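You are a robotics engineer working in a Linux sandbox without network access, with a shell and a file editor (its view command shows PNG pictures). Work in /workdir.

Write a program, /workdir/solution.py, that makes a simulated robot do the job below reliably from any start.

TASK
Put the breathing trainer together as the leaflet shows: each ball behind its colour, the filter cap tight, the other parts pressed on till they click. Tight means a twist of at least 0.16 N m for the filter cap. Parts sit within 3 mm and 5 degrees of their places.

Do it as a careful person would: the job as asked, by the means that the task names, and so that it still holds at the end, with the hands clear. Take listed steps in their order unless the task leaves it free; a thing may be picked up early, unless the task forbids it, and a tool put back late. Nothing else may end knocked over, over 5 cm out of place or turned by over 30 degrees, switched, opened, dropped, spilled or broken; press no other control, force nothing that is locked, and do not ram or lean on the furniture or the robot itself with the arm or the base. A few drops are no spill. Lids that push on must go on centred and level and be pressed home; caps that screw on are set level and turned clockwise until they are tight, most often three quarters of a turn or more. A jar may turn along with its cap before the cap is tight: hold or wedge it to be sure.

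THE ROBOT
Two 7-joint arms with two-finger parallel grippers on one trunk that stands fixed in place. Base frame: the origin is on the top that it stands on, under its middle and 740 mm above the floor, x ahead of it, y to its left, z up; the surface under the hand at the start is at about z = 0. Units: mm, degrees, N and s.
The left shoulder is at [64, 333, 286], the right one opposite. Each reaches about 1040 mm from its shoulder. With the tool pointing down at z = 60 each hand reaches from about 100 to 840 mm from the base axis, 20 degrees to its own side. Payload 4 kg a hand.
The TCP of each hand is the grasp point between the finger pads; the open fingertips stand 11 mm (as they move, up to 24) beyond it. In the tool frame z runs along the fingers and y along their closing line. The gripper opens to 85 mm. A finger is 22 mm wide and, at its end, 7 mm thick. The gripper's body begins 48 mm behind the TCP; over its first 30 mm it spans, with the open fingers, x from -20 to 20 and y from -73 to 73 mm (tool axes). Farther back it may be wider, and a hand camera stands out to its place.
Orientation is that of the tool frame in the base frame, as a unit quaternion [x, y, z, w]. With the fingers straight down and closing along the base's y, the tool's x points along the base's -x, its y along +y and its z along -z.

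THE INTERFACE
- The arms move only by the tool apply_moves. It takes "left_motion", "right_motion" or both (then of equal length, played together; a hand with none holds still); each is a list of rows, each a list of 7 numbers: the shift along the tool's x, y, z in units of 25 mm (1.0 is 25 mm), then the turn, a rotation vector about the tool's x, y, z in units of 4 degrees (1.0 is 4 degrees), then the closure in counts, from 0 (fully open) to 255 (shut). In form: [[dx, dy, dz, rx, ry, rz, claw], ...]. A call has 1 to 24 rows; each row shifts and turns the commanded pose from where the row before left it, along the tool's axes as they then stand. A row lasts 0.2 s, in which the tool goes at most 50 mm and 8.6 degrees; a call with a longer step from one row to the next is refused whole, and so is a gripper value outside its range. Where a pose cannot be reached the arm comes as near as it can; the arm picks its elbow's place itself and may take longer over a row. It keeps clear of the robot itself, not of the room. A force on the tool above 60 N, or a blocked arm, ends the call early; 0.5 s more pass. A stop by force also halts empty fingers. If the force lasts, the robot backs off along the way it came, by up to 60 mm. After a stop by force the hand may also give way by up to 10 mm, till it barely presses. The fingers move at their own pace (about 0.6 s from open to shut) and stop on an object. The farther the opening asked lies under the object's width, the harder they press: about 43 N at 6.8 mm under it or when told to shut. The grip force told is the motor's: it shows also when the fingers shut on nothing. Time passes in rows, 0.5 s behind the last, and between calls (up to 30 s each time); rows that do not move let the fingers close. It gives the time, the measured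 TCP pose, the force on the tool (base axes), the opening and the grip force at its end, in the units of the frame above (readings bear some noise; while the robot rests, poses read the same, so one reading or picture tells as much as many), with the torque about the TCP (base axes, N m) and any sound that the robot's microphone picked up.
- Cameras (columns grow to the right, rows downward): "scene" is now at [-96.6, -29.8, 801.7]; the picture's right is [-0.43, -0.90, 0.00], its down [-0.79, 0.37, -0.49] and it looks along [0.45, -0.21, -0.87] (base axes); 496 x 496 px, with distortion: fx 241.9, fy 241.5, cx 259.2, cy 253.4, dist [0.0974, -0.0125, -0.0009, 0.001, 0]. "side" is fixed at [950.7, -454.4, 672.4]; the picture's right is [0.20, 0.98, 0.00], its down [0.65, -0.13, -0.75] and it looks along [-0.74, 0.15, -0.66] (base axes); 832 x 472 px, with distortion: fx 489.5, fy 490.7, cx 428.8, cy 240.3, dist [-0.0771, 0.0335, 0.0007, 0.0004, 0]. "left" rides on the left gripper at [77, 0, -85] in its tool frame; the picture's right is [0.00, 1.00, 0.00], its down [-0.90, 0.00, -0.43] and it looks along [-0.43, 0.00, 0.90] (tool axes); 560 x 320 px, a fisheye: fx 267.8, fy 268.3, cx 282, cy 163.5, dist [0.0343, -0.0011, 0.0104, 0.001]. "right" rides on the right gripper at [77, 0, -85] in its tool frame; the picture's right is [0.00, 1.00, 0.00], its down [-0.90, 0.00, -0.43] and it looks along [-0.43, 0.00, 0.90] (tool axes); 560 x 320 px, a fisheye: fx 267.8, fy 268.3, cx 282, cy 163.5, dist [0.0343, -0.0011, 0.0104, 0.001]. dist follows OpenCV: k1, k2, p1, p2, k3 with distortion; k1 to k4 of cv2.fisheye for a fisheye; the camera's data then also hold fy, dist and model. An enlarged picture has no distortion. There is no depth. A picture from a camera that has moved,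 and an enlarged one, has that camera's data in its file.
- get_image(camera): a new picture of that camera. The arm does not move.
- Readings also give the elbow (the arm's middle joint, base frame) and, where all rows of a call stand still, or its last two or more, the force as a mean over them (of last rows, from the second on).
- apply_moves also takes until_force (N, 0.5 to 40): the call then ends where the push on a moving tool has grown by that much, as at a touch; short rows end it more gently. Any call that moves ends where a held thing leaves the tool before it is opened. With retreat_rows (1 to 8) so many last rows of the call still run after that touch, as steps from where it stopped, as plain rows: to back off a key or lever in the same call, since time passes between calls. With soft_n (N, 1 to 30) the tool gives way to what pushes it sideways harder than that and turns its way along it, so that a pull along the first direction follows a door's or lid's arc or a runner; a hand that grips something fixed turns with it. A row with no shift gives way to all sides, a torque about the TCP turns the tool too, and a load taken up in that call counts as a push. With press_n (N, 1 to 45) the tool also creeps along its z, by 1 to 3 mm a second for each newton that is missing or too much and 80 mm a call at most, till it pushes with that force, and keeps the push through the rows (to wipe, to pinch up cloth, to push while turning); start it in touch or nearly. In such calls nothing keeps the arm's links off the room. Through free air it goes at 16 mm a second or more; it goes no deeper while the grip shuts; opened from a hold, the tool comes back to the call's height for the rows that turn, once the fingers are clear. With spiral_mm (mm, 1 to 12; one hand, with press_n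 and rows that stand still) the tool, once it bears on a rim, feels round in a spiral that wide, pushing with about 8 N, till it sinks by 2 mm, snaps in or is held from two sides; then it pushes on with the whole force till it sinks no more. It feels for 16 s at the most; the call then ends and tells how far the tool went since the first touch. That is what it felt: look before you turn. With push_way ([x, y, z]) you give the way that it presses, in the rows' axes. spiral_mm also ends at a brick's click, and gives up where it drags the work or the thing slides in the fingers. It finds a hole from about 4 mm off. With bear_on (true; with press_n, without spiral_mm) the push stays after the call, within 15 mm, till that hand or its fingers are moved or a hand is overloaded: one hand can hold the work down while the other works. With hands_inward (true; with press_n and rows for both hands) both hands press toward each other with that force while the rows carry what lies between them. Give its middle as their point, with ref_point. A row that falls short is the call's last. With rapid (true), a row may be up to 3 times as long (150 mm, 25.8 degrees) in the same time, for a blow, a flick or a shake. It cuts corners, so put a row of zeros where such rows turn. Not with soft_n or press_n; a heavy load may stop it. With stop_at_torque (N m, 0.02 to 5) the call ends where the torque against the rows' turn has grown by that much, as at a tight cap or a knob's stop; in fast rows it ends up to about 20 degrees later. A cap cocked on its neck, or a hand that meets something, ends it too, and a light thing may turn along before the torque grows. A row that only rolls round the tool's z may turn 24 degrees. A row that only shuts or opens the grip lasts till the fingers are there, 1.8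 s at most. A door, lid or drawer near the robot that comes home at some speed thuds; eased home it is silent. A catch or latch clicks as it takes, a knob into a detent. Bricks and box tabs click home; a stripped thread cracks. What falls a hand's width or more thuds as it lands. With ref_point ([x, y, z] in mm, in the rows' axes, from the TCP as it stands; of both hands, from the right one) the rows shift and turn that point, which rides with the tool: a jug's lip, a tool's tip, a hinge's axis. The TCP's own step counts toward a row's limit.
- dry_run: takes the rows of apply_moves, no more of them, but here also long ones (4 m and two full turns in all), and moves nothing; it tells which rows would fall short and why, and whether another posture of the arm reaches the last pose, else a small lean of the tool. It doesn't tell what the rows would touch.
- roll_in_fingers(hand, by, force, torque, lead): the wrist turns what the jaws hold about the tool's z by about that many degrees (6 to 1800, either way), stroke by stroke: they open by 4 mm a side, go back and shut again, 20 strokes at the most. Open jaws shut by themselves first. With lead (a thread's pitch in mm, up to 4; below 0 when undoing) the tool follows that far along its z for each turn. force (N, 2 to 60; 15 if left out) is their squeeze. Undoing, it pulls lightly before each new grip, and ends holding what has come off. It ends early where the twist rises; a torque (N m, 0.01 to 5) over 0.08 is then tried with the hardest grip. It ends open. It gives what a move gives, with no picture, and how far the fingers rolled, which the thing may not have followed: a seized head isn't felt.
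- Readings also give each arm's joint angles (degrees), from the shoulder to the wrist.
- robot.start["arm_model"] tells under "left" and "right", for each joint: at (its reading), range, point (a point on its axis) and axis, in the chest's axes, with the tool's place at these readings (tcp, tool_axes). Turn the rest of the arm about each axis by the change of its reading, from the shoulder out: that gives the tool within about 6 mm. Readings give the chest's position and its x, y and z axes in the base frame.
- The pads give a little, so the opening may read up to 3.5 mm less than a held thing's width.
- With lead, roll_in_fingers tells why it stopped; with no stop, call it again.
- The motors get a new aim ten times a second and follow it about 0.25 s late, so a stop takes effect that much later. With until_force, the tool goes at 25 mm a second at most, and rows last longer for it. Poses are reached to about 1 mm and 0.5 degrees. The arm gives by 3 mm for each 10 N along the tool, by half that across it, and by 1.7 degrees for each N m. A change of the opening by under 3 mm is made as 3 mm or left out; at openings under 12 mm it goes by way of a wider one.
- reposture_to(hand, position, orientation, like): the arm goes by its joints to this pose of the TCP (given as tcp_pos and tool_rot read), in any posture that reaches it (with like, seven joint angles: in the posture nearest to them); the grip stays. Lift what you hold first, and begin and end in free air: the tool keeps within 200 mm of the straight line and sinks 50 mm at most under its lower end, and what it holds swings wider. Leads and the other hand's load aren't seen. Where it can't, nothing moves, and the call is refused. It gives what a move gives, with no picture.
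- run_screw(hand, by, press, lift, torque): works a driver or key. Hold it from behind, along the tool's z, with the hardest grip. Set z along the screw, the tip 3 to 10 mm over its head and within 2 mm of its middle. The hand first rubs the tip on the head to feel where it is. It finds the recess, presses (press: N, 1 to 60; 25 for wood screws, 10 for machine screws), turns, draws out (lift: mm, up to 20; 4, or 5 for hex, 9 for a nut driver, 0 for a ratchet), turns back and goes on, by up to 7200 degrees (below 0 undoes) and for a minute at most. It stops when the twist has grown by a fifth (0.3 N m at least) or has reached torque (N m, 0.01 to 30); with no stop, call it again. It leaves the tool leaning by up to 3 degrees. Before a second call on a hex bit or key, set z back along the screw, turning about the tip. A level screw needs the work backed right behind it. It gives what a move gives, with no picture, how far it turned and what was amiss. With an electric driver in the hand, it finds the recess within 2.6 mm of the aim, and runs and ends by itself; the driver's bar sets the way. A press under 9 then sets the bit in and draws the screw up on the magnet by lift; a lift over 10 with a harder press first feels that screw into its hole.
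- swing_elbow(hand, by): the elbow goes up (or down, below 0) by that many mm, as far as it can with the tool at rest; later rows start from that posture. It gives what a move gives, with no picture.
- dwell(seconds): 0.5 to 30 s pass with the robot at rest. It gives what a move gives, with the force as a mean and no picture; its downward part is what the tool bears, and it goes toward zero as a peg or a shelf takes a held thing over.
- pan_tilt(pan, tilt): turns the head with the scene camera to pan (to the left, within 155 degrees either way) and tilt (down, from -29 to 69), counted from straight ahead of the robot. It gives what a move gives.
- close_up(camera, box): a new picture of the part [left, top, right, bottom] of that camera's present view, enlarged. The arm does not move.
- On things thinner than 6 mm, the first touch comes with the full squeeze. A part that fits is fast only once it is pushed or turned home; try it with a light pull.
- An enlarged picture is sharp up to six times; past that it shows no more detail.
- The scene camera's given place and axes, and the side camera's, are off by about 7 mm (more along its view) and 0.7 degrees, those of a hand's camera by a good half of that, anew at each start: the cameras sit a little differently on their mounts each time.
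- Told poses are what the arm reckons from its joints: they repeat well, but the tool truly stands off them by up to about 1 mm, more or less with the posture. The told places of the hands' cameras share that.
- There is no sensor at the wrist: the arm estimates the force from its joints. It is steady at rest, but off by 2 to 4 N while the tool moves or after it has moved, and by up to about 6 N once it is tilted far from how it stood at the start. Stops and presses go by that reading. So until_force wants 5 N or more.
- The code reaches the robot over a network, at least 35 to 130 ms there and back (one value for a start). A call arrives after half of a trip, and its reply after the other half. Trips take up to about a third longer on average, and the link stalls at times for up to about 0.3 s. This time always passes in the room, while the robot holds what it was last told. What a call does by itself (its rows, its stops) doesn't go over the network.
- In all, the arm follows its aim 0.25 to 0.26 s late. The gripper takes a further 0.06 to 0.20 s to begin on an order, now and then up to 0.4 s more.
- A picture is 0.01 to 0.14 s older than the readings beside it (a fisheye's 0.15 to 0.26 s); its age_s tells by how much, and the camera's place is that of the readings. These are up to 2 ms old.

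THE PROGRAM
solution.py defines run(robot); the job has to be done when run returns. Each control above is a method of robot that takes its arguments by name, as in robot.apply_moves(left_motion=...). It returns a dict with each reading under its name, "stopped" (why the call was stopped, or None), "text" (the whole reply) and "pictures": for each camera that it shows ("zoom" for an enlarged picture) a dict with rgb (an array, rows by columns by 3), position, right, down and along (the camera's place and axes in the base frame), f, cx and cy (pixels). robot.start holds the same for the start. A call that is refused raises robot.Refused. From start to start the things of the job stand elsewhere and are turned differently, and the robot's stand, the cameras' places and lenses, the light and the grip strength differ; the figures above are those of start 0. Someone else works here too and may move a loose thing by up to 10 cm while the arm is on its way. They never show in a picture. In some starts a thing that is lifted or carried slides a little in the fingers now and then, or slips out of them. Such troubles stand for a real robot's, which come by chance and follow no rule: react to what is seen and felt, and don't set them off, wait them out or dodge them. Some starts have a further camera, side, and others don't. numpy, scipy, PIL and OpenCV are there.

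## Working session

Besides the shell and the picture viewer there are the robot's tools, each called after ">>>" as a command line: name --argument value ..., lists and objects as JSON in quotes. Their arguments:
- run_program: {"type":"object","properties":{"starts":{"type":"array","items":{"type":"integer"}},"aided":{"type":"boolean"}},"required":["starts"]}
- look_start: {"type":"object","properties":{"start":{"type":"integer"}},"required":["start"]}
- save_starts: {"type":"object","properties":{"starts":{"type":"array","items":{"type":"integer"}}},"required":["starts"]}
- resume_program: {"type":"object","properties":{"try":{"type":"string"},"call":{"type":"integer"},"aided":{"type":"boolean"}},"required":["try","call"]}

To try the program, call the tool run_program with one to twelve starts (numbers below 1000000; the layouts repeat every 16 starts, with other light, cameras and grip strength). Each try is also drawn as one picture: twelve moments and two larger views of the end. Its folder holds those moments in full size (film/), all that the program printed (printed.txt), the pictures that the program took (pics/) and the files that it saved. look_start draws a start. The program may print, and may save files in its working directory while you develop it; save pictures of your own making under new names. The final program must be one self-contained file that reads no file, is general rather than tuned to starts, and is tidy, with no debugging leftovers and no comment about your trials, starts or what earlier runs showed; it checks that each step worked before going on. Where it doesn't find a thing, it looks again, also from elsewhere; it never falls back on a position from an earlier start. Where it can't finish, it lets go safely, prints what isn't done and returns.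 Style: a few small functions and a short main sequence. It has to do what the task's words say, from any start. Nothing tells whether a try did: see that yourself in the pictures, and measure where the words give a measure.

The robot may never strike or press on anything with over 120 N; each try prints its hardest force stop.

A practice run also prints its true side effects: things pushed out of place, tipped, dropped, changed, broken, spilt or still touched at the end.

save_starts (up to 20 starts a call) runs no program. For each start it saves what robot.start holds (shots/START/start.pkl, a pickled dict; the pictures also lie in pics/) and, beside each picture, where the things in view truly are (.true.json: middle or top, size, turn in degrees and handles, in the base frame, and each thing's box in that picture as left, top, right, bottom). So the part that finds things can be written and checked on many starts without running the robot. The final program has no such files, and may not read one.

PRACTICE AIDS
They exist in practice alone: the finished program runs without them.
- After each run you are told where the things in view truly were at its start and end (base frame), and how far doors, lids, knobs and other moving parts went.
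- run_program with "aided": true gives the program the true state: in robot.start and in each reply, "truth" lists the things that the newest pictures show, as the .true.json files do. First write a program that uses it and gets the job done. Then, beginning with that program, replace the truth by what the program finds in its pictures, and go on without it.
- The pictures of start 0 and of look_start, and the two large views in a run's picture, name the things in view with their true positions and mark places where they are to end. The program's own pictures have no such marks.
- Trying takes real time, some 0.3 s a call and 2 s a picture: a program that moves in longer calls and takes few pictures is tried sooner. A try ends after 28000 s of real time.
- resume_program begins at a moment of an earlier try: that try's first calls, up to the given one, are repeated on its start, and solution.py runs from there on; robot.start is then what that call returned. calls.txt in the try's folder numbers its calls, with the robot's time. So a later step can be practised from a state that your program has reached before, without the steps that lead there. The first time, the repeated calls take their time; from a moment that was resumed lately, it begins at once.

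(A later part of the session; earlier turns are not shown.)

```bash
cd /workdir && cat arm.py
```

```text
# ---------------------------------------------------------------- the arm

SHOULDER = {'left': np.array([60., 330., 286.]), 'right': np.array([60., -330., 286.])}
UPPER_ARM, FOREARM, WRIST = 420.8, 314.3, 309.5
CAMERA = np.array([77., 0., -85.])
CAMERA_AXES = np.array([[0, 1, 0], [-.903, 0, -.43], [-.43, 0, .903]])


def tool_axes(heading, lean):
    """The tool pointing down with its camera toward the heading, its wrist leaning that way too."""
    h, a = flat(heading + 0. * lean), np.radians(lean + 0. * heading)[..., None]
    x, z = np.cos(a) * h - np.sin(a) * UP, -np.sin(a) * h - np.cos(a) * UP
    return np.stack([x, np.cross(z, x), z], -1)


def tip_length(width):
    return np.sqrt(57.15 ** 2 - (width / 2 - 4.9) ** 2) - 32.8


def finger_balls(width):
    """The fingers as balls (x, y, z, radius) in the tool's frame."""
    w, tip = width / 2, tip_length(width)
    balls = [(x, w + 3.5, tip - d, 3.6) for x in (-7.5, 0, 7.5) for d in (3.6, 10, 17)]
    balls += [(x, w + 6, tip - d, 6.5) for x in (-5, 5) for d in (24, 32)] + [(0, w + 12, tip - 45, 15), (0, w / 2 + 33, -42, 16)]
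    return np.vstack([balls, np.multiply(balls, [1, -1, 1, 1])])


BODY_BALLS = np.array(
    [(x, side * y, z, r) for side in (-1, 1) for x, y, z, r in ((0, 53, -64, 20), (0, 22, -68, 20), (60, 25, -155, 26))]
    + [(0, 0, -68, 20), (78, 0, -93, 26), (-47, 0, -85, 22), (-47, 0, -105, 22), (0, 0, -112, 42), (0, 0, -140, 42)]
    + [(0, 0, z, 48) for z in (-180, -220, -265, -310)])


def rod_gap(P, a, b, radius):
    t = (dot(P - a, b - a) / dot(b - a, b - a)).clip(0, 1)
    return norm(P - a - t[..., None] * (b - a)) - radius


def robot_gap(P):
    """The distance of points from the robot's shoulders, its head and the pole that bears it."""
    fixed = [solid(0, 335, 50, *s[:2]) for s in SHOULDER.values()] + [solid(0, 70, 55), solid(0, 130, 5, hx=70, hy=25), solid(700, 870, 85, -135)]
    return np.min([gap(P, s) for s in fixed] + [rod_gap(P, UP * 120, np.array([-170, 0, 700]), 35)], 0)


class Hand:
    name = 'hand'

    def __init__(self, robot, side):
        self.robot, self.side, self.shoulder = robot, side, SHOULDER[side]
        self.claw, self.clicks, self.load = 0, 0, None
        self.note(robot.start)

    def note(self, reply):
        self.p, self.R = np.array(reply[self.side + '_tcp_pos']), Rot.from_quat(reply[self.side + '_tool_rot']).as_matrix()
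        self.width, self.joints = reply[self.side + '_width'], reply[self.side + '_joint angles']
        self.stopped, self.short, self.dropped = reply['stopped'], 'out of reach' in reply['text'], 'left the tool' in reply['text']
        heard = ' '.join(line for line in reply['text'].splitlines() if line.startswith('heard'))
        self.clicks += heard.count('snap') - heard.count('pop')

    def move(self, p, R=None, step=45., **how):
        """Moves through one pose or several, and tells whether it came to the last."""
        rows, p0, R0 = [], self.p, self.R
        for p1, R1 in zip(np.reshape(p, (-1, 3)), np.reshape(self.R if R is None else R, (-1, 3, 3))):
            w = Rot.from_matrix(R0.T @ R1).as_rotvec(degrees=True)
            n = int(max(norm(p1 - p0) / step, norm(w) / 8.5) + .999)
            rows += [[*((p1 - p0) @ R0 @ turn(w * i / n) / n / 25), *(w / n / 4), self.claw] for i in range(n)]
            p0, R0 = p1, R1
        self.send(rows, **how)
        return not self.stopped and norm(self.p - p0) < 6

    def rise(self, by):
        """Goes straight up; a second time if the first only took a push off."""
        goal = self.p + UP * max(0, by)
        if not self.move(goal) and not self.stopped:
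            self.move(goal)

    def send(self, rows, **how):
        for i in range(0, len(rows), 24):
            self.note(self.robot.apply_moves(**{self.side + '_motion': np.array(rows[i:i + 24]).tolist()}, **how))
            if self.stopped or self.short:
                break

    def still(self, rows=1, **how):
        self.send([[0, 0, 0, 0, 0, 0, self.claw]] * rows, **how)

    def pushing(self, force):
        return dict(press_n=force, push_way=(-UP @ self.R).tolist())

    def push(self, force, spot):
        """Presses down, and takes back the hand's sideways drift from a spot."""
        back = (spot - self.p) * [1, 1, 0] @ self.R / 25
        self.send([[*shift, 0, 0, 0, self.claw] for shift in (back, 0 * back, 0 * back)], **self.pushing(force))

    def grip(self, width):
        self.claw = int(np.clip(255 * (1 - width / 85), 0, 255))
        self.still(2)

    def hides(self, P, eye):
        balls = finger_balls(self.width)
        centres = self.p + balls[:, :3] @ self.R.T - eye
        along = centres @ unit(P - eye).T
        return ((norm(centres)[:, None] ** 2 - along ** 2 < (balls[:, 3:] + .5) ** 2) & (along < norm(P - eye))).any(0)

    def joint_room(self, p, R):
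        """How far poses are from the arm's limits with its elbow up, and where the elbow is."""
        wrist = p - WRIST * R[..., 2]
        reach, way = norm(wrist - self.shoulder), unit(wrist - self.shoulder)
        along = ((UPPER_ARM ** 2 - FOREARM ** 2 + reach ** 2) / (2 * reach)).clip(-UPPER_ARM, UPPER_ARM)[..., None]
        elbow = self.shoulder + way * along + unit(UP - way * way[..., 2:]) * np.sqrt(UPPER_ARM ** 2 - along ** 2)
        fore = unit(wrist - elbow)
        bend = np.degrees(np.arccos(dot(fore, R[..., 2]).clip(-1, 1)))
        roll = np.degrees(np.abs(np.arctan2(dot(fore, R[..., 1]), dot(fore, R[..., 0]))))
        inward = np.degrees(np.arcsin(dot(np.cross(fore, R[..., 2]), unit(np.cross(UP, way))).clip(-1, 1)))
        return np.min([reach - 246, 725 - reach, 2 * (114 - bend), 2 * (inward - 5), 168 - roll], 0), elbow

    def cost(self, p, R, width, things):
        """Grows as poses near the arm's limits, the robot, the table or the things; up to about 10 is safe."""
        balls = np.vstack([finger_balls(width), BODY_BALLS])
        P, radius = p[..., None, :] + np.einsum('...ij,kj->...ki', R, balls[:, :3]), balls[:, 3]
        room, elbow = self.joint_room(p, R)
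        own = np.minimum(robot_gap(P), rod_gap(P, self.shoulder, elbow[..., None, :], 48)) - radius
        rest = np.min([thing.gap(P) - radius for thing in things] + [(P[..., 2] - radius) * 10 + 20], 0)
        return 10 * np.exp([-room / 8, (8 - own.min(-1)) / 6, (3 - rest.min(-1)) / 3]).sum(0)

    def polar(self, p, R):
        """A pose as the wrist's bearing and distance from the shoulder, the height, the wrist's roll and the lean."""
        wrist, heading = p - WRIST * R[:, 2] - self.shoulder, bearing(R[:, 1]) + 90
        lean = np.degrees(np.arcsin(-R[:, 2] @ flat(heading)))
        return np.array([bearing(wrist), norm(wrist[:2]), p[2], wrap(heading - bearing(wrist)), lean])

    def arc(self, a, b):
        """Poses from one polar pose to another."""
        n = int(max(np.abs(b - a) * [(a[1] + b[1]) / 4500, 1 / 40, 1 / 40, 0, 1 / 7]) + abs((b - a)[[0, 3]].sum()) / 7.5) + 2
        q = np.linspace(a, b, n)
        R = tool_axes(q[:, 0] + q[:, 3], q[:, 4])
        p = self.shoulder + flat(q[:, 0]) * q[:, 1:2] + WRIST * R[..., 2]
        return np.c_[p[:, :2], q[:, 2]], R

    def route(self, p, R, floor, things):
        """The poses of a safe way round the shoulder to a point over p: at the height floor, or else higher or tucked in."""
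        routes = []
        for extra, tucked in product(range(0, 250, 50), (False, True)):
            a, b = (self.polar(q + UP * max(0, floor + extra - q[2]), axes) for q, axes in ((self.p, self.R), (p, R)))
            corners = [a, *[np.r_[c[0], min(c[1], 300), c[2:]] for c in (a, b) if tucked], b]
            way, turns = map(np.concatenate, zip(*map(self.arc, corners, corners[1:])))
            routes.append((self.cost(way, turns, self.width, things).max() + extra / 50 + 4 * tucked, way, turns))
        return min(routes, key=lambda route: route[0])[1:]

    def travel(self, p, R, floor, things):
        """Goes up, over and down to a pose. Where the way is barred it goes back along it."""
        way, turns = self.route(p, R, floor, things)
        if self.move(way, turns):
            return self.move(p, R, step=30)
        passed = (norm(way - self.p) + 200 * norm(turns - self.R).max(-1)).argmin()
        if not self.dropped:
            self.move(way[:passed][::-1], turns[:passed][::-1])
        return False

    def untwist(self):
        """Rises and takes the joints back to the plain posture with the elbow up."""
        self.rise(360 - self.p[2])
        way = np.clip(bearing(self.p - self.shoulder), -60, 60)
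        R = tool_axes(way, np.clip(self.polar(self.p, self.R)[4], -20, 20))
        with suppress(self.robot.Refused):
            self.note(self.robot.reposture_to(
                hand=self.side, position=(self.shoulder * [1, 1, 0] + flat(way) * 300 + UP * 380).tolist(),
                orientation=Rot.from_matrix(R).as_quat().tolist(), like=[-np.sign(self.shoulder[1]) * way, 10, 0, 90, 0, 85, 0]))

    def park(self):
        start = self.polar(self.p + UP * max(0, 320 - self.p[2]), self.R)
        self.move(*self.arc(start, np.array([np.clip(start[0], -30, 30), 290, 470, *start[3:]])))
```

```bash
cd /workdir && cat job.py
```

```text
# ---------------------------------------------------------------- the job

# The part's width, the fingertips' height over its foot, how far it slides on,
# how far a light push may leave it proud, and the opening for pressing on its top.
Grip = namedtuple('Grip', 'width tips entry proud top', defaults=(0, 0, 0))
GRIPS = {
    'filter': Grip(22, 13, 10, 5.5), 'filter cap': Grip(39, 9, 22, 4), 'tube': Grip(32, 75, 10, 7, 23), 'pipe': Grip(19, 75, 10, 7),
    'bridge': Grip(38, 10, 8, 5), 'connector': Grip(23, 22, 12, 9), 'mouthpiece': Grip(18, 24, 10, 8.5), 'dust cap': Grip(24, 3, 12, 7),
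    **{ball: Grip(25, 5, 0, 3) for ball in TUBE_X}}
STEPS = [  # the leaflet's order, with the place on the base where each part's foot is brought
    ('filter', (58, -28, 24)), ('filter cap', (58, -28, 26)),
    *[('tube', (x, 26, 20)) for x in TUBE_X.values()], *[(ball, (x, 26, 122)) for ball, x in TUBE_X.items()],
    ('pipe', (62, 26, 20)), ('bridge', (0, 26, 117)),
    ('connector', (58, -28, 52)), ('mouthpiece', (58, -28, 92)), ('dust cap', (58, -28, 114))]
THREAD_TURN, THREAD_DEPTH = 1080, 6
REVERSIBLE = ('filter', 'tube', 'pipe')
# Ways to handle a lying part: with the camera toward its top (1) or foot (-1), the lean on taking it and on putting it down.
RESCUES = [(1, 40, -50), (-1, -50, 40)] + [(side, lean, lean) for side in (1, -1) for lean in (-20, 0, 15, 30)]


class Stuck(Exception):
    pass


def grasp_point(foot, R, name):
    """Where the TCP is when the tool, with axes R, holds an upright part."""
    width, tips = GRIPS[name][:2]
    return foot + UP * (tips + 11 * np.abs(R[..., 2, 0]) - 8 * R[..., 2, 2])[..., None] - R[..., 2] * (tip_length(width) - 8)


def grasp_of(part, R):
    """The same for a part as it rests; a lying one is held just over the table, as far from its foot as an upright one."""
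    tips = GRIPS[part.name].tips
    return grasp_point(part.at(UP * (tips + 13.5)) * [1, 1, 0] + UP * (2.5 - tips) if part.lying else part.p, R, part.name)


class Job:
    def __init__(self, robot):
        self.robot, self.hand, self.mount = robot, None, np.zeros(6)
        self.base, self.built, self.loose, self.cleared, self.taken_at = None, [], [], [], None

    def things(self, but=None):
        return [thing for thing in [self.base, *self.built, *self.loose] if thing is not but]

    # Looking

    def look_round(self):
        """Finds the base and the leaflet with the head, and gives the job to the nearer hand."""
        camera = self.robot.start['pictures']['scene']
        box = [int(c + side * .6 * camera['f']) for side in (-1, 1) for c in (camera['cx'], camera['cy'])]
        for pan in (None, -25, 25, 0, -55, 55):
            if pan is not None:
                self.robot.pan_tilt(pan=pan, tilt=52)
            view = View(self.robot.close_up(camera='scene', box=box)['pictures']['zoom'])
            self.base = self.base or spot(view, 'base', np.array([300, 0, 0]), 700)
            leaflet = self.base and spot(view, 'leaflet', self.base.p, 450)
            if leaflet:
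                self.loose.append(leaflet)
                break
        if not self.base:
            raise Stuck('I cannot see the base')
        sides = ['left', 'right'][::1 if self.base.p[1] > 0 else -1]
        self.hand = Hand(self.robot, sides[0])
        idle = Hand(self.robot, sides[1])
        idle.park()
        self.loose.append(Thing('idle hand', idle.p))

    def look(self, at, size):
        """An enlarged picture from the hand's camera, size mm wide at that point."""
        hand = self.hand
        hand.still()
        camera = self.robot.start['pictures'][hand.side]
        ray, limit = CAMERA_AXES @ ((at - hand.p) @ hand.R - CAMERA), np.array(camera['rgb'].shape[1::-1])
        middle = [camera['cx'], camera['cy']] + camera['f'] * np.arctan2(norm(ray[:2]), ray[2]) * unit(ray[:2])
        box = middle.clip(20, limit - 20) + np.array([[-1], [1]]) * camera['f'] * np.arctan(size / 2 / norm(ray))
        reply = self.robot.close_up(camera=hand.side, box=box.clip(0, limit).astype(int).ravel().tolist())
        return View(reply['pictures']['zoom'], hand.R, self.mount)

    def view_of(self, at, distance, size, side, lean, floor):
        """Takes the camera to that distance from a point, about side degrees round from straight beyond it, and looks."""
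        hand = self.hand
        headings, leans = np.meshgrid(np.arange(0, 360, 15.), np.arange(-46, 30, 5.))
        R = tool_axes(headings, leans)
        ray = R @ [-.27, 0, .963]
        p = at - ray * distance - R @ CAMERA
        sight = at - ray[..., None, :] * np.linspace(40, distance, 10)[:, None]
        cost = hand.cost(p, R, 85, self.things()) + (floor - p[..., 2]).clip(0) + (60 - robot_gap(sight).min(-1)).clip(0) / 10
        cost += (wrap(headings - bearing(at - hand.shoulder) - side) / 40) ** 2 + ((leans - lean) / 8) ** 2
        best = np.unravel_index(cost.argmin(), cost.shape)
        self.travel(p[best], R[best], max(floor, 190))
        return self.look(at, size)

    def travel(self, p, R, floor=190):
        """Takes the hand to a pose, with its load clear of the tall parts, and tells whether it got there."""
        hand = self.hand
        floor = max(floor, 165 + norm(hand.load[0])) if hand.load else floor
        there = hand.travel(p, R, floor, self.things())
        if there and abs(hand.joints[0]) < 150:
            return True
        if hand.stopped and (hand.load or not hand.dropped):
            return False
        if not hand.stopped:
            hand.untwist()
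        return hand.travel(p, R, floor, self.things())

    def calibrate(self):
        """Learns how the hand's camera sits on its mount; starts over if the views of the base do not agree."""
        for guess in (0, 14, -14):
            views, self.mount = [], np.r_[guess * CAMERA_AXES[2], 0, 0, 0]
            for distance, side, lean in ((460, -90, -15), (240, -100, 0), (240, 0, 0), (240, 100, 0), (420, 90, -15)):
                view = self.view_of(self.base.p + UP * 20, distance, 230, side, lean, 135)
                seen = spot(view, 'base', self.base.p, 40, least=.25)
                if not seen:
                    self.find_base()
                    continue
                views.append(view)
                self.base, (self.mount, misfit) = seen, calibrate(views, seen, self.mount)
                if misfit > 2.5:
                    break
            if len(views) > 3 and misfit <= 2.5:
                return
        raise Stuck('I cannot get a steady view of the base')

    def sweep(self, near=None):
        """Views of the table: round a point first, then all round the shoulder, from two sides in turn."""
        shoulder = self.hand.shoulder * [1, 1, 0]
        inward = -np.sign(shoulder[1])
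        spots = [(shoulder + r * flat(inward * angle), side * inward) for r, angle, side in (
            (220, 110, -30), (250, 60, 30), (240, 0, 0), (230, -55, 0), (420, -38, 90), (470, -8, -90), (380, 75, 90), (420, 30, -110))]
        spots += [(at + 40 * flat(100. * i), side + (70 if side <= 0 else -150)) for i, (at, side) in enumerate(spots)]
        if near is not None:
            spots = [(near, 0), (near, 90)] + sorted(spots, key=lambda s: norm(s[0] - near))
        for at, side in spots:
            yield self.view_of(at * [1, 1, 0] + UP * 30, 460, 400, side, 10, 290)

    def search(self, names, near=None):
        names = sorted(names, key=list(TINTS).index)
        for view in self.sweep(near):
            for name in list(names):
                part = spot(view, name, view.eye, 600, self.things(), fallen=near is not None)
                if part:
                    self.loose.append(part)
                    names.remove(name)
            if not names:
                return
        raise Stuck('I cannot find the ' + ' and the '.join(names))

    def find_base(self):
        for view in self.sweep(self.base.p):
            seen = spot(view, 'base', view.eye, 600, self.loose)
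            if seen:
                displace([self.base, *self.built], np.r_[seen.p - self.base.p, UP * wrap(2 * (seen.yaw() - self.base.yaw())) / 2], self.base.p)
                return
        raise Stuck('I cannot find the base')

    def follow_base(self, view, in_front):
        """Brings the base's place up to date and tells how far it moved; if it is not in the view, looks for it."""
        was, shown = self.base.p, [self.base] + [part for part in self.built if part.name not in TUBE_X]
        hidden = [part for part in self.built if part.name in TUBE_X]
        align(view, shown, in_front, np.vstack([ON_TABLE * 5, np.eye(6)[2] * .3]), 8, hidden)
        if showing(view, self.base, self.built + in_front) > .4:
            return norm(self.base.p - was)
        self.find_base()
        return np.inf

    def survey(self):
        self.search([name for name, _ in STEPS])
        balls = np.array([part.p for part in self.loose if part.name in TUBE_X])
        self.loose.append(Thing('rest', balls.mean(0) * [1, 1, 0], bearing(balls[0] - balls[1])))

    # Handling

    def plan(self, part, seat, tried):
        """The tool's axes for taking a part and for setting it on, with one lean for both so that it stays upright.
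        It shuns the headings tried before."""
        hand, width, things = self.hand, GRIPS[part.name].width, self.things(but=part)
        leans, keyed = np.arange(-35, 36, 5.)[:, None], part.name == 'bridge'
        headings = part.yaw() + np.arange(0, 360, 180 if keyed else 10)
        axes = [tool_axes(headings + by, leans) for by in (0, self.base.yaw() - part.yaw())]
        take, put = (hand.cost(grasp_point(foot, R, part.name), R, width + 14, things)
                     for foot, R in zip((part.p, self.base.at(seat)), axes))
        take = take + sum(3 * near ** 2 + near for old in tried for near in [flat(headings) @ flat(bearing(old[:, 0]))])
        cost = take[:, :, None] + put[:, None] + ((leans / 10) ** 2 * (1 + (leans < 0)))[..., None] + keyed * 1e6 * (1 - np.eye(len(headings)))
        lean, i, j = np.unravel_index(cost.argmin(), cost.shape)
        return axes[0][lean, i], axes[1][lean, j]

    def resight(self, part):
        """Looks at a part below the hand, brings its place up to date and tells how far it was off."""
        was, others, long = part.middle(), self.things(but=part), part.name == 'bridge' or part.lying
        view = self.look(was, 200 if long else 130)
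        free = np.eye(6)[:3] if part.name in TUBE_X else ON_TABLE[:2 + long]
        share = align(view, [part], others + [self.hand], free * 5, 8)
        if share * showing(view, part, others + [self.hand]) > .11:
            return norm((part.middle() - was)[:2])
        self.loose.remove(part)
        self.loose += filter(None, [spot(view, part.name, was, 110, others)])
        return np.inf

    def take(self, part, R):
        """Comes down on a part and grips it, provided that it stays where it was seen."""
        hand, width = self.hand, GRIPS[part.name].width
        hand.claw = int(255 - 3 * (width + 16))
        if not self.travel(grasp_of(part, R) + UP * 70, R) or self.resight(part) > 4:
            return False
        if hand.move(grasp_of(part, R), R, until_force=15) and (part.lying or self.resight(part) < 3):
            hand.grip(width - 8)
            if -4 < hand.width - width < 2:
                self.loose.remove(part)
                self.cleared.append(part.middle() * [1, 1, 0])
                self.taken_at = hand.p, hand.R
                part.p = part.p - hand.R[:, 1] * dot(part.p - hand.p, hand.R[:, 1])
                hand.load = (part.p - hand.p) @ hand.R, hand.R.T @ part.R
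                return True
            hand.grip(width + 16)
        hand.rise(70)
        return False

    def put_down(self, p, R):
        """Lowers the held part to the table at that pose of the tool, and lets go."""
        if self.travel(p + UP * 20, R):
            self.hand.move(p - UP * 3, R, until_force=6)
        self.release()

    def effort(self, p, R, part):
        """The cost of coming straight down to a pose with the fingers open for a part."""
        return self.hand.cost(p + [0 * UP, 200 * UP], R, GRIPS[part.name].width + 16, self.things()).sum()

    def landing(self, part, R, side, lean, upright):
        """The best cleared spot and heading for putting down a lying part that was taken with axes R: cost, tool's pose, middle."""
        options = []
        for spot, heading in product([part.middle() * [1, 1, 0], *self.cleared], range(0, 360, 20)):
            then, R1 = Thing(part.name, spot, heading + 90 * side, not upright), tool_axes(heading, lean)
            p1, axis = then.p + R1 @ R.T @ (grasp_of(part, R) - part.p), then.at(UP * np.linspace(0, then.height, 5)[:, None])
            room = min(thing.gap(axis).min() for thing in self.things()) - then.radius
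            cost = self.effort(p1, R1, part) + 10 * np.exp(2 - room / 4) + norm(spot - part.p) / 300
            if not upright:
                R2 = tool_axes(bearing(then.R[:, 2]), 40)
                cost += 10 + self.effort(grasp_of(then, R2), R2, part)
            options.append((cost, p1, R1, spot))
        return min(options, key=lambda option: option[0])

    def rescue(self, part, tried):
        """Stands a lying part up by leaning over its top end; where there is no room for that, lays it down in a handier way."""
        self.loose.remove(part)
        ends = [Thing(part.name, part.middle() * [1, 1, 0], part.yaw() + flip, True) for flip in (0, 180)[:1 + (part.name in REVERSIBLE)]]
        options = []
        for (side, lean, end_lean), part in product(RESCUES, ends):
            heading = bearing(side * part.R[:, 2])
            R = tool_axes(heading, lean)
            cost = self.effort(grasp_of(part, R), R, part) + 15 * sum(norm(R - old).max() < .2 for old in tried)
            if cost < 60:
                more, *landing = self.landing(part, R, side, end_lean, lean != end_lean)
                options.append((cost + more, part, R, *landing))
        if not options:
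            raise Stuck(f'the {part.name} lies where I cannot take it')
        _, part, R, p1, R1, spot = min(options, key=lambda option: option[0])
        self.loose.append(part)
        tried.append(R)
        if self.take(part, R):
            self.put_down(p1, R1)
            self.search([part.name], spot)

    def pick(self, name, seat):
        """Takes an upright part, and returns it with the tool's axes for setting it on."""
        last, tried = self.base.p, []
        for _ in range(12):
            if not self.nearest(name, last):
                self.search([name], last)
            part = self.nearest(name, last)
            last = part.p
            if part.lying:
                self.rescue(part, tried)
                continue
            R, R_seat = self.plan(part, seat, tried)
            if self.take(part, R):
                return part, R_seat
            tried.append(R)
        raise Stuck('I cannot get hold of the ' + name)

    def nearest(self, name, to):
        return min([part for part in self.loose if part.name == name], key=lambda part: (part.lying, norm(part.p - to)), default=None)

    def holding(self, part):
        """Whether the part is still in the fingers; if so it is placed where they carry it."""
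        hand = self.hand
        part.p, part.R = hand.p + hand.R @ hand.load[0], hand.R @ hand.load[1]
        return hand.width > GRIPS[part.name].width - 5

    def regauge(self, view, part, doubt):
        """Corrects the held part's place; it counts as having slid only if that suits the picture better by doubt."""
        hand, slid = self.hand, copy(part)
        free = np.vstack([np.eye(6)[:3] * 3, np.r_[0, 0, 0, hand.R[:, 1] * 2]])
        if align(view, [slid], [hand], free, 8) > align(view, [part], [hand], free / 5, 2) + doubt:
            part.p, part.R = slid.p, slid.R
        hand.load = (part.p - hand.p) @ hand.R, hand.R.T @ part.R

    def aim(self, part, seat, R, doubt):
        """Brings the held part over its seat, looks at both, and returns the pose that seats it; None if it fell."""
        hand, over = self.hand, UP * (GRIPS[part.name].entry + 30)
        for _ in range(8):
            p, R = self.seating(part, seat, R)
            near = norm((p - hand.p)[:2]) < 10 and norm(R - hand.R).max() < .2
            there = hand.move(p + over, R) if near else self.travel(p + over, R)
            view = self.look(self.base.at(seat) / 2 + self.base.p / 2 + UP * 10, 320)
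            if not self.holding(part):
                return None
            was = part.p
            self.regauge(view, part, doubt)
            if self.follow_base(view, [hand, part]) < 3 and norm(part.p - was) < 3 and there:
                return self.seating(part, seat, R)
        raise Stuck('I cannot line up the ' + part.name)

    def seating(self, part, seat, R):
        """The tool's pose near the axes R at which the held part sits upright in its seat."""
        offset, axes = self.hand.load
        tilt = np.degrees(np.cross(R @ axes[:, 2], UP))
        R = turn(tilt * (norm(tilt) > 2.5 and part.name not in TUBE_X)) @ R
        if part.name == 'bridge':
            R = turn(UP * wrap(self.base.yaw() - bearing(R @ axes[:, 0]))) @ R
        return self.base.at(seat) - R @ offset, R

    def set_on(self, part, seat, R):
        """Slides the held part onto its seat with a light push and returns the hand's height when home; None if it fell."""
        hand, grip = self.hand, GRIPS[part.name]
        for attempt in range(5):
            pose = self.aim(part, seat, R, .05 if attempt > 1 else .25)
            if not pose:
                return None
            p, R = pose
            hand.move(p + UP * (grip.entry + 3 * (grip.entry > 0)), R, step=20)
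            if grip.entry:
                feel = dict(spiral_mm=3 + attempt, **hand.pushing(16)) if attempt else hand.pushing(12)
                hand.still(8 + grip.entry // 2, **feel)
            if not self.holding(part):
                return None
            if -8 < hand.p[2] - p[2] < grip.proud:
                return p[2]
        raise Stuck(f'the {part.name} does not go on')

    def release(self):
        hand = self.hand
        hand.load = None
        hand.grip(hand.width + 13)
        hand.rise(45)

    def press(self, home, most, clicks):
        """Pushes harder and harder on one spot, until the part clicks or the hand sinks past its home height."""
        hand, spot = self.hand, self.hand.p
        for force in range(most, 15, -4)[::-1]:
            if hand.clicks > clicks or hand.p[2] < home - 3:
                break
            hand.push(force, spot)

    def over_top(self, part, opening, height):
        """The most upright pose with the fingertips at that height over a part's top."""
        headings, leans = np.meshgrid(part.yaw() + np.arange(0, 360, 10.), np.arange(0, 31, 3.))
        R = tool_axes(headings, leans)
        p = part.p + UP * (part.height + 6) - R[..., 2] * tip_length(opening) - R[..., 0] * leans[..., None].clip(0, 9)
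        best = np.unravel_index((self.hand.cost(p, R, opening, self.things(but=part)) + (leans / 2) ** 2).argmin(), leans.shape)
        return p[best] + UP * (height - 6), R[best]

    def press_top(self, part, clicks):
        """Looks where a part has got to, and presses it home with the fingertips on its top."""
        hand, opening = self.hand, GRIPS[part.name].top
        if not self.travel(*self.over_top(part, opening, 40)):
            return
        hand.grip(opening)
        self.follow_base(self.look(part.p / 2 + self.base.p / 2 + UP * 10, 320), [hand])
        if not self.travel(*self.over_top(part, opening, 10)):
            return
        hand.still(8, **hand.pushing(12))
        self.press(part.p[2] + part.height + tip_length(opening) - 8, 45, clicks)
        if hand.clicks <= clicks:
            hand.move(hand.p - UP * 3, step=1)
        hand.rise(45)

    def regrip(self, part, seat, old):
        """Grips a part on its seat from another side, which sets it straight, and returns the hand's height when home; None if it is gone."""
        hand, width, R = self.hand, GRIPS[part.name].width, self.plan(part, seat, [old])[0]
        p = grasp_of(part, R)
        hand.grip(width + 14)
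        if not (self.travel(p + UP * 45, R) and hand.move(p + UP * 3, R, until_force=15)):
            raise Stuck(f'I cannot reach the {part.name} on its seat')
        hand.grip(width - 8)
        return p[2] if hand.width > width - 5 else None

    def click_home(self, part, seat, home, clicks):
        """Presses the held part until it clicks: in the grip, on its top, and in a new grip. False if it fell off."""
        hand, R = self.hand, self.hand.R
        for attempt in range(4):
            if attempt:
                home, R = self.regrip(part, seat, R), hand.R
            if home is None:
                return False
            self.press(home, 45, clicks)
            self.release()
            if hand.clicks <= clicks:
                self.press_top(part, clicks)
            if hand.clicks > clicks:
                return True
        raise Stuck(f'the {part.name} does not click')

    def stroke(self, foot):
        """The longest clockwise turn of the hand round the filter cap that takes little lean."""
        hand, best = self.hand, (np.inf, None)
        things = [thing for thing in self.things() if thing.name not in ('filter', 'filter cap')]
        for lean in np.arange(0, 33, 4.):
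            R = tool_axes(bearing(foot - hand.shoulder) + np.arange(160, -161, -8.), lean)
            free = hand.cost(grasp_point(foot, R, 'filter cap'), R, 54, things) < 12
            run = max((run[free[run]] for run in np.split(np.arange(len(R)), np.flatnonzero(~free))), key=len)
            if len(run) > 3:
                best = min(best, (THREAD_TURN / 8 / (len(run) - 1) + (lean / 10) ** 2, R[run]), key=lambda b: b[0])
        if best[1] is None:
            raise Stuck('there is no room to turn the filter cap')
        return best[1]

    def tighten(self, cap, seat):
        """Turns the cap on, stroke by stroke, pressing the base to the table, until the twist stops it twice."""
        hand, turned, R = self.hand, 0, self.stroke(cap.p)
        foot = lambda: self.base.at(seat - UP * THREAD_DEPTH * min(turned / THREAD_TURN, 1))
        while turned < THREAD_TURN + 400:
            yaw = self.base.yaw()
            hand.grip(53)
            if not self.travel(grasp_point(foot(), R[0], cap.name) + UP * 40, R[0], 90):
                break
            cap.p = foot()
            if self.follow_base(self.look(self.base.p + UP * 20, 230), [hand]) > 4:
                R = self.stroke(foot())
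                continue
            turned += wrap(self.base.yaw() - yaw)
            hand.move(grasp_point(foot(), R[0], cap.name), R[0], step=20)
            hand.grip(31)
            hand.still(3, **hand.pushing(20))
            done, stops = 0, []
            while done < len(R) * 8 - 16 and len(stops) < 8:
                rest = R[int(done / 8 + 1.5):]
                P = grasp_point(foot(), rest, cap.name)
                hand.move(np.c_[P[:, :2], hand.p[2] + 0 * P[:, 2]], rest, **hand.pushing(20), stop_at_torque=.3 if turned < THREAD_TURN + 100 else .2)
                done = (bearing(R[0, :, 1]) - bearing(hand.R[:, 1]) + 20) % 360 - 20
                if not hand.stopped:
                    break
                stops.append(done)
                if len(stops) > 1 and stops[-1] - stops[-2] < 25 and turned + done > THREAD_TURN - 80:
                    cap.p = self.base.at(seat - UP * THREAD_DEPTH)
                    return
            if done < 10:
                break
            turned += done
        raise Stuck('the filter cap does not get tight')

    def ball_inside(self, ball):
        """Looks straight down the ball's tube."""
        ball.p = ball.p * [1, 1, 0] + UP * 30
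        view = self.view_of(ball.p, 290, 100, 0, -16, 190)
        return np.percentile(off_colour(view.sample(ball.p + UP * 15 + 8 * flat(np.arange(0, 360, 10))), ball.name), 10) < 1.3

    def fit(self, name, seat):
        """Does one step of the leaflet."""
        hand, seat = self.hand, np.array(seat, float)
        for _ in range(4):
            part, R = self.pick(name, seat)
            clicks = hand.clicks
            home = self.set_on(part, seat, R)
            if home is not None:
                part = Thing(name, self.base.at(seat), self.base.yaw())
                self.built.append(part)
                if self.fasten(part, seat, home, clicks):
                    return
                self.built.remove(part)
            hand.load = None
            self.search([name], hand.p)
        raise Stuck(f'the {name} keeps falling')

    def fasten(self, part, seat, home, clicks):
        """Makes fast a part that the hand holds on its seat, lets it go and tells whether it stayed there."""
        if part.name in TUBE_X:
            self.release()
            return self.ball_inside(part)
        if part.name == 'filter':
            self.press(home + 4, 28, clicks)
        elif part.name == 'filter cap':
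            self.release()
            self.tighten(part, seat)
        else:
            return self.click_home(part, seat, home, clicks)
        self.release()
        return True

    def finish(self):
        """Puts back whatever is still held, lets go and takes the hand clear."""
        hand = self.hand
        if hand.load:
            self.put_down(*self.taken_at)
        hand.grip(hand.width + 13)
        hand.rise(280 - hand.p[2])


def run(robot):
    job, left = Job(robot), list(STEPS)
    try:
        job.look_round()
        job.calibrate()
        job.survey()
        while left:
            job.fit(*left[0])
            left.pop(0)
    except (Stuck, robot.Refused) as why:
        print(f'Stopped: {why}. Not done: ' + ', '.join(name for name, _ in left))
    if job.hand:
        job.finish()
```

```bash
cd /workdir && cat lg.sh; sh lg.sh 031_start62 | cut -c1-220 | head -150; ls runs/031_start62 runs/031_start62/film
```

```text
grep -v '^      #.*Tz [-0-9.]* *\(until_force=15\|press_n=[0-9]*\)\? *$' runs/$1/log.txt | grep -v '^      @' | cut -c1-${W:-170}
    #1 cand base 0.89 [ 308.1 -305.6    0. ] -56 err[9.1 3.4 0. ] tilt0
    #1 cand leaflet 0.77 [ 450.9 -201.7    0. ] -44 err[ -44.1  -53.7 -133. ] tilt0
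    #7 cand base 0.94 [ 295.7 -308.2    0. ] -57 err[-3.3  0.8 -0. ] tilt0
  mount [1.81, -0.01, -6.36, 0.01, 0.0, 0.0] misfit 0.3
    #11 cand base 0.96 [ 296.9 -308.8    0. ] -57 err[-2.1  0.2 -0. ] tilt0
  mount [1.6, -0.02, -6.19, 0.26, 0.13, 0.0] misfit 0.6
    #15 cand base 0.95 [ 299.2 -310.6    0. ] -57 err[ 0.2 -1.6  0. ] tilt0
  mount [1.66, -1.37, -6.23, 0.27, 0.13, 0.0] misfit 0.5
    #19 cand base 0.95 [ 299.1 -309.7    0. ] -57 err[ 0.1 -0.7  0. ] tilt0
  mount [1.69, -1.09, -6.22, 0.3, 0.15, 0.0] misfit 0.5
    #23 cand base 0.95 [ 298.9 -310.2    0. ] -57 err[-0.1 -1.2  0. ] tilt0
  mount [1.3, -1.15, -6.32, 0.27, 0.25, 0.0] misfit 0.5
    #27 cand red ball 0.87 [ 132.4 -214.2    9.4] 0 err[-0.6 -0.2 -0.2] tilt0
    #27 cand yellow ball 0.90 [  63.2 -141.9    9.4] 0 err[-0.8  0.1 -0.2] tilt0
    #27 cand green ball 0.76 [  97.8 -177.9    9.4] 0 err[-0.2  0.1 -0.2] tilt0
    #27 cand tube 0.78 [ 186.2 -108.3    0. ] 0 err[ 0.2 -0.3 -0.5] tilt0
    #27 cand tube 0.75 [ 71.4 -67.6   0. ] 0 err[-0.6 -0.6 -0.5] tilt0
    #27 cand tube 0.41 [ -13.4 -216.2    0. ] 0 err[ -85.4 -149.2   -0.5] tilt0
    #31 cand pipe 0.31 [ 394.7 -413.     0. ] 0 err[ -30.3 -147.    -0.5] tilt0
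    #31 cand tube 0.89 [230.8 -53.1   0. ] 0 err[-0.2 -1.1 -0.5] tilt0
    #36 cand filter cap 0.83 [ 400.9 -402.9    0. ] 0 err[0.9 0.1 0. ] tilt0
    #36 cand dust cap 0.88 [ 388.8 -515.3    0. ] 0 err[-0.2 -1.3 -0.5] tilt0
    #36 cand connector 0.89 [ 435.5 -461.3    0. ] 0 err[ 0.5 -0.3  0. ] tilt0
    #36 cand pipe 0.95 [ 425.4 -265.9    0. ] 0 err[ 0.4  0.1 -0.5] tilt0
    #36 cand filter 0.43 [ 469.7 -245.5    0. ] 0 err[175.7 262.5  -0.1] tilt0
    #36 cand mouthpiece 0.49 [ 245.  -490.1    0. ] 0 err[-0.  -0.1  0.2] tilt0
    #40 cand filter 0.90 [ 294.4 -509.     0. ] 0 err[ 0.4 -1.  -0.1] tilt0
    #40 cand mouthpiece 0.92 [ 245.1 -490.7    0. ] 0 err[ 0.1 -0.7  0.2] tilt0
    #45 cand bridge 0.98 [ 552.8 -512.1    0. ] -40 err[-0.2 -0.1  0.1] tilt0
  SEARCH 13
== filter #45 cpu 56
  plan filter H-30 L5 -> H-7 L5 cost 0.1
    #49 conf filter 0.94 q0.80 [ 294.3 -508.6    0. ] 0.0 err[ 0.3 -0.6 -0.1] tilt0
    #52 conf filter 0.84 q0.73 [ 294.4 -508.3    0. ] 0.0 err[ 0.4 -0.3 -0.1] tilt0
    inhand8 filter q0.67 fwd 0.3 side 0.6 z 0.0 pitch -0.5 err[ 0.9 -0.6  0.3] tilt0
    inhand2 filter q0.57 fwd 0.1 side 0.4 z 0.1 pitch -0.0 err[ 1.  -0.5  0.4] tilt0
    #57 conf base 0.93 q0.74 [ 299.2 -309.3   -0.3] -57.0 err[ 0.2 -0.3 -0.3] tilt0
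  aim [ 308.8 -373.    61.7]
== filter cap #61 cpu 56
  plan filter cap H-30 L5 -> H-7 L5 cost 0.0
    #65 conf filter cap 0.93 q0.62 [ 400.2 -403.     0. ] 0.0 err[ 0.2 -0.   0. ] tilt0
    #68 conf filter cap 0.91 q0.69 [ 399.8 -402.9    0. ] 0.0 err[-0.2  0.1  0. ] tilt0
    inhand8 filter cap q0.62 fwd 0.6 side 0.2 z -0.9 pitch -0.2 err[-1.4 -0.4 -0.7] tilt0
    inhand2 filter cap q0.60 fwd 0.2 side 0.2 z -0.4 pitch -0.1 err[-1.  -0.4 -0.2] tilt0
    #73 conf base 0.95 q0.71 [ 298.8 -309.5   -0.4] -57.1 err[-0.2 -0.5 -0.4] tilt0
  aim [ 308.5 -373.4   58.1]
  stroke H150 L0 span 320
    #82 conf base 0.96 q0.66 [ 299.3 -309.7   -0.4] -56.9 err[ 0.3  0.3 -0.4] tilt0
      #86 t181.1 [ 307.7 -374.1   55.7] w 38.8 55.8 F [-2.3 -0.1 19.3] Tz 0.19 press_n=20 stop_at_torque=0.3
      #87 t185.0 [ 307.2 -373.8   54.7] w 38.8 56.1 F [-4.3  2.5 20.9] Tz 0.14 press_n=20 stop_at_torque=0.3
  UNTWIST
    #99 conf base 0.96 q0.66 [ 299.8 -310.3   -0.3] -57.1 err[ 0.8 -0.3 -0.3] tilt0
      #103 t237.0 [ 307.2 -374.2   54.2] w 38.1 54.7 F [-1.2  1.  17. ] Tz 0.14 press_n=20 stop_at_torque=0.3
      #104 t241.0 [ 307.7 -374.4   53.5] w 38.1 55.3 F [-2.5  1.1 18.6] Tz 0.11 press_n=20 stop_at_torque=0.3
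    #110 conf base 0.95 q0.66 [ 299.6 -310.9   -0.3] -57.4 err[ 0.6  0.1 -0.3] tilt0
      #114 t264.5 [ 306.9 -374.7   52.3] w 38.8 55.4 F [-2.2  1.  20.1] Tz 0.17 press_n=20 stop_at_torque=0.3
      #115 t268.7 [ 307.4 -374.7   51.5] w 38.8 55.9 F [-0.9  0.1 23.2] Tz 0.1 press_n=20 stop_at_torque=0.3
  UNTWIST
    #127 conf base 0.95 q0.66 [ 299.4 -311.3   -0.4] -57.6 err[ 0.4 -0.3 -0.4] tilt0
      #131 t316.6 [ 306.5 -375.6   50.5] w 38.4 53.2 F [ 0.2 -0.6 -1.1] Tz 0.11 press_n=20 stop_at_torque=0.3 stopped in row 16 (right hand): the torque grew by the amoun
      #132 t317.8 [ 306.9 -375.7   49.7] w 38.1 51.8 F [-1.7 -0.4 -2.7] Tz 0.01 press_n=20 stop_at_torque=0.3 stopped in row 3 (right hand): the torque grew by the amount
== tube #134 cpu 57
  plan tube H30 L0 -> H-58 L0 cost 0.1
    #138 conf tube 0.89 q0.69 [ 186.1 -108.     0. ] 0.0 err[ 0.1 -0.  -0.5] tilt0
    #141 conf tube 0.81 q0.63 [ 186.1 -107.9    0. ] 0.0 err[ 0.1  0.1 -0.5] tilt0
      #143 t333.5 [ 242.1 -157.2  262.8] w 24.5 0.4 F [ 0.8  0.2 -3. ] Tz 0.06 heard: thud stopped in row 12 (right hand): the held thing left the tool; the commanded pos
  TRAVEL MISS [ 242.1 -157.2  262.8] [ 290.8 -249.3  157.4] H-58 L0 J[ 50  -5   6 120   1  65 -50]
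  aim None
    #149 cand tube 0.42 [  43.1 -250.3    0. ] 0 err[-104.9 -123.3   36.5] tilt90
    #149 cand tube LYING 0.99 [ 199.1 -138.2   16. ] -102 err[-0.3 -0.7  0. ] tilt90
  SEARCH ['tube']
  plan tube H-50 L0 -> H-58 L0 cost 0.0
    #153 conf tube 0.94 q0.71 [230.6 -52.4   0. ] 0.0 err[-0.4 -0.4 -0.5] tilt0
    #156 conf tube 0.99 q0.75 [230.5 -52.5   0. ] 0.0 err[-0.5 -0.5 -0.5] tilt0
    inhand8 tube q0.58 fwd 0.1 side 0.0 z -0.4 pitch 0.3 err[-0.1 -0.2 -0.6] tilt1
    inhand2 tube q0.58 fwd 0.1 side 0.0 z -0.2 pitch 0.2 err[-0.  -0.3 -0.4] tilt1
    #161 conf base 0.92 q0.69 [ 295.5 -313.1   -0.3] -55.2 err[ 0.5 -0.1 -0.3] tilt0
    inhand8 tube q0.63 fwd 0.3 side -0.1 z -0.3 pitch 0.5 err[0.1 0.5 0.2] tilt1
    inhand2 tube q0.63 fwd 0.2 side -0.1 z -0.1 pitch 0.5 err[0.1 0.4 0.4] tilt1
    #164 conf base 0.93 q0.69 [ 295.4 -313.    -0.4] -55.2 err[ 0.4 -0.  -0.4] tilt0
  aim [ 283.4 -250.3  118.1]
      #166 t370.5 [ 283.7 -250.1  118.5] w 32.0 55.9 F [-2.2 -2.3 12.4] Tz 0.13 press_n=12 heard: snap
== tube #168 cpu 67
  plan tube H90 L0 -> H125 L0 cost 1.7
    #173 conf tube 0.52 q0.57 [ 71.9 -67.1   0. ] 0.0 err[-0.1 -0.1 -0.5] tilt0
    #176 conf tube 0.45 q0.58 [ 72.  -67.2   0. ] 0.0 err[ 0.  -0.2 -0.5] tilt0
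    inhand8 tube q0.51 fwd -0.2 side -0.4 z 0.3 pitch 0.3 err[ 0.7 -0.4 -0.2] tilt1
    inhand2 tube q0.52 fwd -0.0 side -0.4 z 0.1 pitch 0.3 err[ 0.8 -0.5 -0.4] tilt1
    #181 conf base 0.80 q0.55 [ 294.9 -313.1   -0. ] -55.1 err[-0.1 -0.1 -0. ] tilt0
  aim [ 307.7 -285.3  117.8]
      #185 t401.4 [ 308.  -285.5  117.9] w 31.6 55.4 F [-4.6 -2.5 19.9] Tz 0.14 press_n=21 heard: snap
== tube #188 cpu 67
    #193 conf tube 0.98 q0.67 [  96.4 -116.3   16. ] 78.3 err[-0.2  0.1  0. ] tilt90
  take tube lying True at [ 147.8 -126.9   16. ] H-12 L40 True
      #199 t433.7 [240.5 -56.8  98.4] w 32.0 55.7 F [-2.5 -0.7 -2.6] Tz -0.11 until_force=6 stopped in row 1 (right hand): the force on the tool changed by as much as was
  put [241.2 -56.4  98.3] H160 L-50
    #206 cand tube 0.87 [231.3 -55.2   0. ] 0 
    #206 cand tube LYING 0.51 [  96.8 -349.3   16. ] 167 
  SEARCH ['tube']
  plan tube H90 L0 -> H-55 L0 cost 0.0
    #210 conf tube 0.88 q0.60 [231.8 -55.1   0. ] 0.0 
    #213 conf tube 0.88 q0.60 [232.1 -54.8   0. ] 0.0 
    inhand8 tube q0.57 fwd -0.5 side 0.8 z 0.2 pitch -0.0 err[-0.4 -0.4 -0.2] tilt180
    inhand2 tube q0.58 fwd -0.3 side 0.8 z 0.0 pitch -0.1 err[-0.5 -0.3 -0.4] tilt180
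    #219 conf base 0.68 q0.48 [ 294.7 -313.    -0.1] -55.2 err[-0.3 -0.  -0.1] tilt0
  aim [ 331.7 -319.4  118.4]
      #224 t483.6 [ 331.4 -319.3  116.7] w 30.9 52.5 F [-7.5  1.2 25.1] Tz -0.02 press_n=25 heard: snap
== red ball #227 cpu 79
  plan red ball H60 L25 -> H65 L25 cost 4.2
    #231 conf red ball 0.94 q0.96 [ 132.3 -214.4    8.6] 0.0 err[-0.7 -0.4 -0.9] tilt0
    #234 conf red ball 0.83 q0.92 [ 131.8 -215.8    8.6] 0.0 err[-1.2 -1.8 -0.9] tilt0
    inhand8 red ball q0.89 fwd -1.4 side 0.0 z 0.6 pitch -0.1 err[-0.4 -0.6  0.4] tilt1
    inhand2 red ball q0.76 fwd -0.3 side 0.0 z -0.1 pitch 0.0 err[-0.9 -1.7 -0.2] tilt1
    #239 conf base 0.69 q0.53 [ 294.3 -313.2    0.2] -55.0 err[ 0.3 -0.2  0.2] tilt0
  aim [ 285.6 -243.8  153.5]
  ball inside True
== yellow ball #246 cpu 79
  plan yellow ball H50 L15 -> H-15 L15 cost 5.4
    #250 conf yellow ball 0.99 q1.00 [  63.2 -142.     8.6] 0.0 err[ 0.2 -1.  -1. ] tilt0
    #253 conf yellow ball 0.95 q0.96 [  63.  -142.7    8.7] 0.0 err[-0.  -1.7 -0.9] tilt0
    inhand8 yellow ball q0.80 fwd 0.8 side 0.3 z -1.0 pitch 0.2 err[-2.6  0.8 -2.1] tilt0
    inhand2 yellow ball q0.70 fwd -0.0 side 0.3 z -0.3 pitch 0.1 err[-1.7  0.6 -1.4] tilt0
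    #258 conf base 0.71 q0.54 [ 294.3 -313.4   -0. ] -55.1 err[ 0.3 -0.4 -0. ] tilt0
  aim [ 311.4 -286.5  152.7]
  ball inside True
== green ball #265 cpu 80
  plan green ball H70 L20 -> H-35 L20 cost 4.6
    #269 conf green ball 0.86 q0.94 [  98.3 -178.5    9. ] 0.0 err[ 0.3 -0.5 -0.6] tilt1
    #272 conf green ball 0.85 q0.90 [  98.3 -179.5    8.7] 0.0 err[ 0.3 -1.5 -0.9] tilt1
    inhand8 green ball q0.93 fwd -0.3 side 0.5 z -0.7 pitch -0.5 err[-1.6  0.1 -0.5] tilt1
    inhand2 green ball q0.90 fwd -0.4 side 0.5 z -0.6 pitch -0.5 err[-1.4  0.2 -0.4] tilt1
    #278 conf base 0.79 q0.52 [ 293.7 -313.3   -0.7] -55.2 err[-0.3 -0.3 -0.7] tilt0
  aim [ 335.2 -322.9  153.2]
      #280 t560.9 [ 335.5 -322.9  152.8] w 37.7 0.1 F [-1.2 -1.  -4.1] Tz -0.14 heard: thud
  ball inside True
== pipe #285 cpu 80
  plan pipe H0 L0 -> H-55 L0 cost 0.0
    #289 conf pipe 0.95 q0.89 [ 425.4 -266.1    0. ] 0.0 err[ 0.4 -0.1 -0.5] tilt0
    #292 conf pipe 0.71 q0.83 [ 425.2 -266.2    0. ] 0.0 err[ 0.2 -0.2 -0.5] tilt0
    inhand8 pipe q0.61 fwd -1.6 side 0.1 z 1.3 pitch -0.2 err[ 0.9 -0.8  1.2] tilt0
    inhand2 pipe q0.56 fwd -0.7 side 0.1 z 0.0 pitch -0.0 err[ 0.2  0.  -0.1] tilt0
    #297 conf base 0.93 q0.51 [ 294.1 -312.8   -0.6] -55.1 err[ 0.1  0.2 -0.6] tilt0
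  aim [ 350.5 -347.9  118.6]
      #306 t593.7 [ 351.5 -347.8  118.6] w 18.4 56.7 F [-1.8 -2.2 39. ] Tz -0.03 press_n=41 heard: snap
== bridge #309 cpu 81
  plan bridge H-40 L0 -> H-55 L0 cost 0.0
    #313 conf bridge 0.98 q0.86 [ 552.6 -511.9    0. ] -40.5 err[-0.4  0.1  0.1] tilt0
    #316 conf bridge 0.97 q0.81 [ 552.5 -511.9    0. ] -40.6 err[-0.5  0.1  0.1] tilt0
    inhand8 bridge q0.73 fwd 0.4 side 0.1 z -0.7 pitch -0.4 err[-0.3  0.3 -0.3] tilt0
    inhand2 bridge q0.72 fwd 0.2 side 0.1 z -0.1 pitch -0.1 err[-0.3  0.1  0.2] tilt0
runs/031_start62:
calls.txt
film
film.png
log.txt
meta.json
pics
printed.txt
solution.py

runs/031_start62/film:
00_0s.png
01_40s.png
02_79s.png
03_120s.png
04_156s.png
05_207s.png
06_243s.png
07_305s.png
08_392s.png
09_484s.png
10_605s.png
11_716s.png
```

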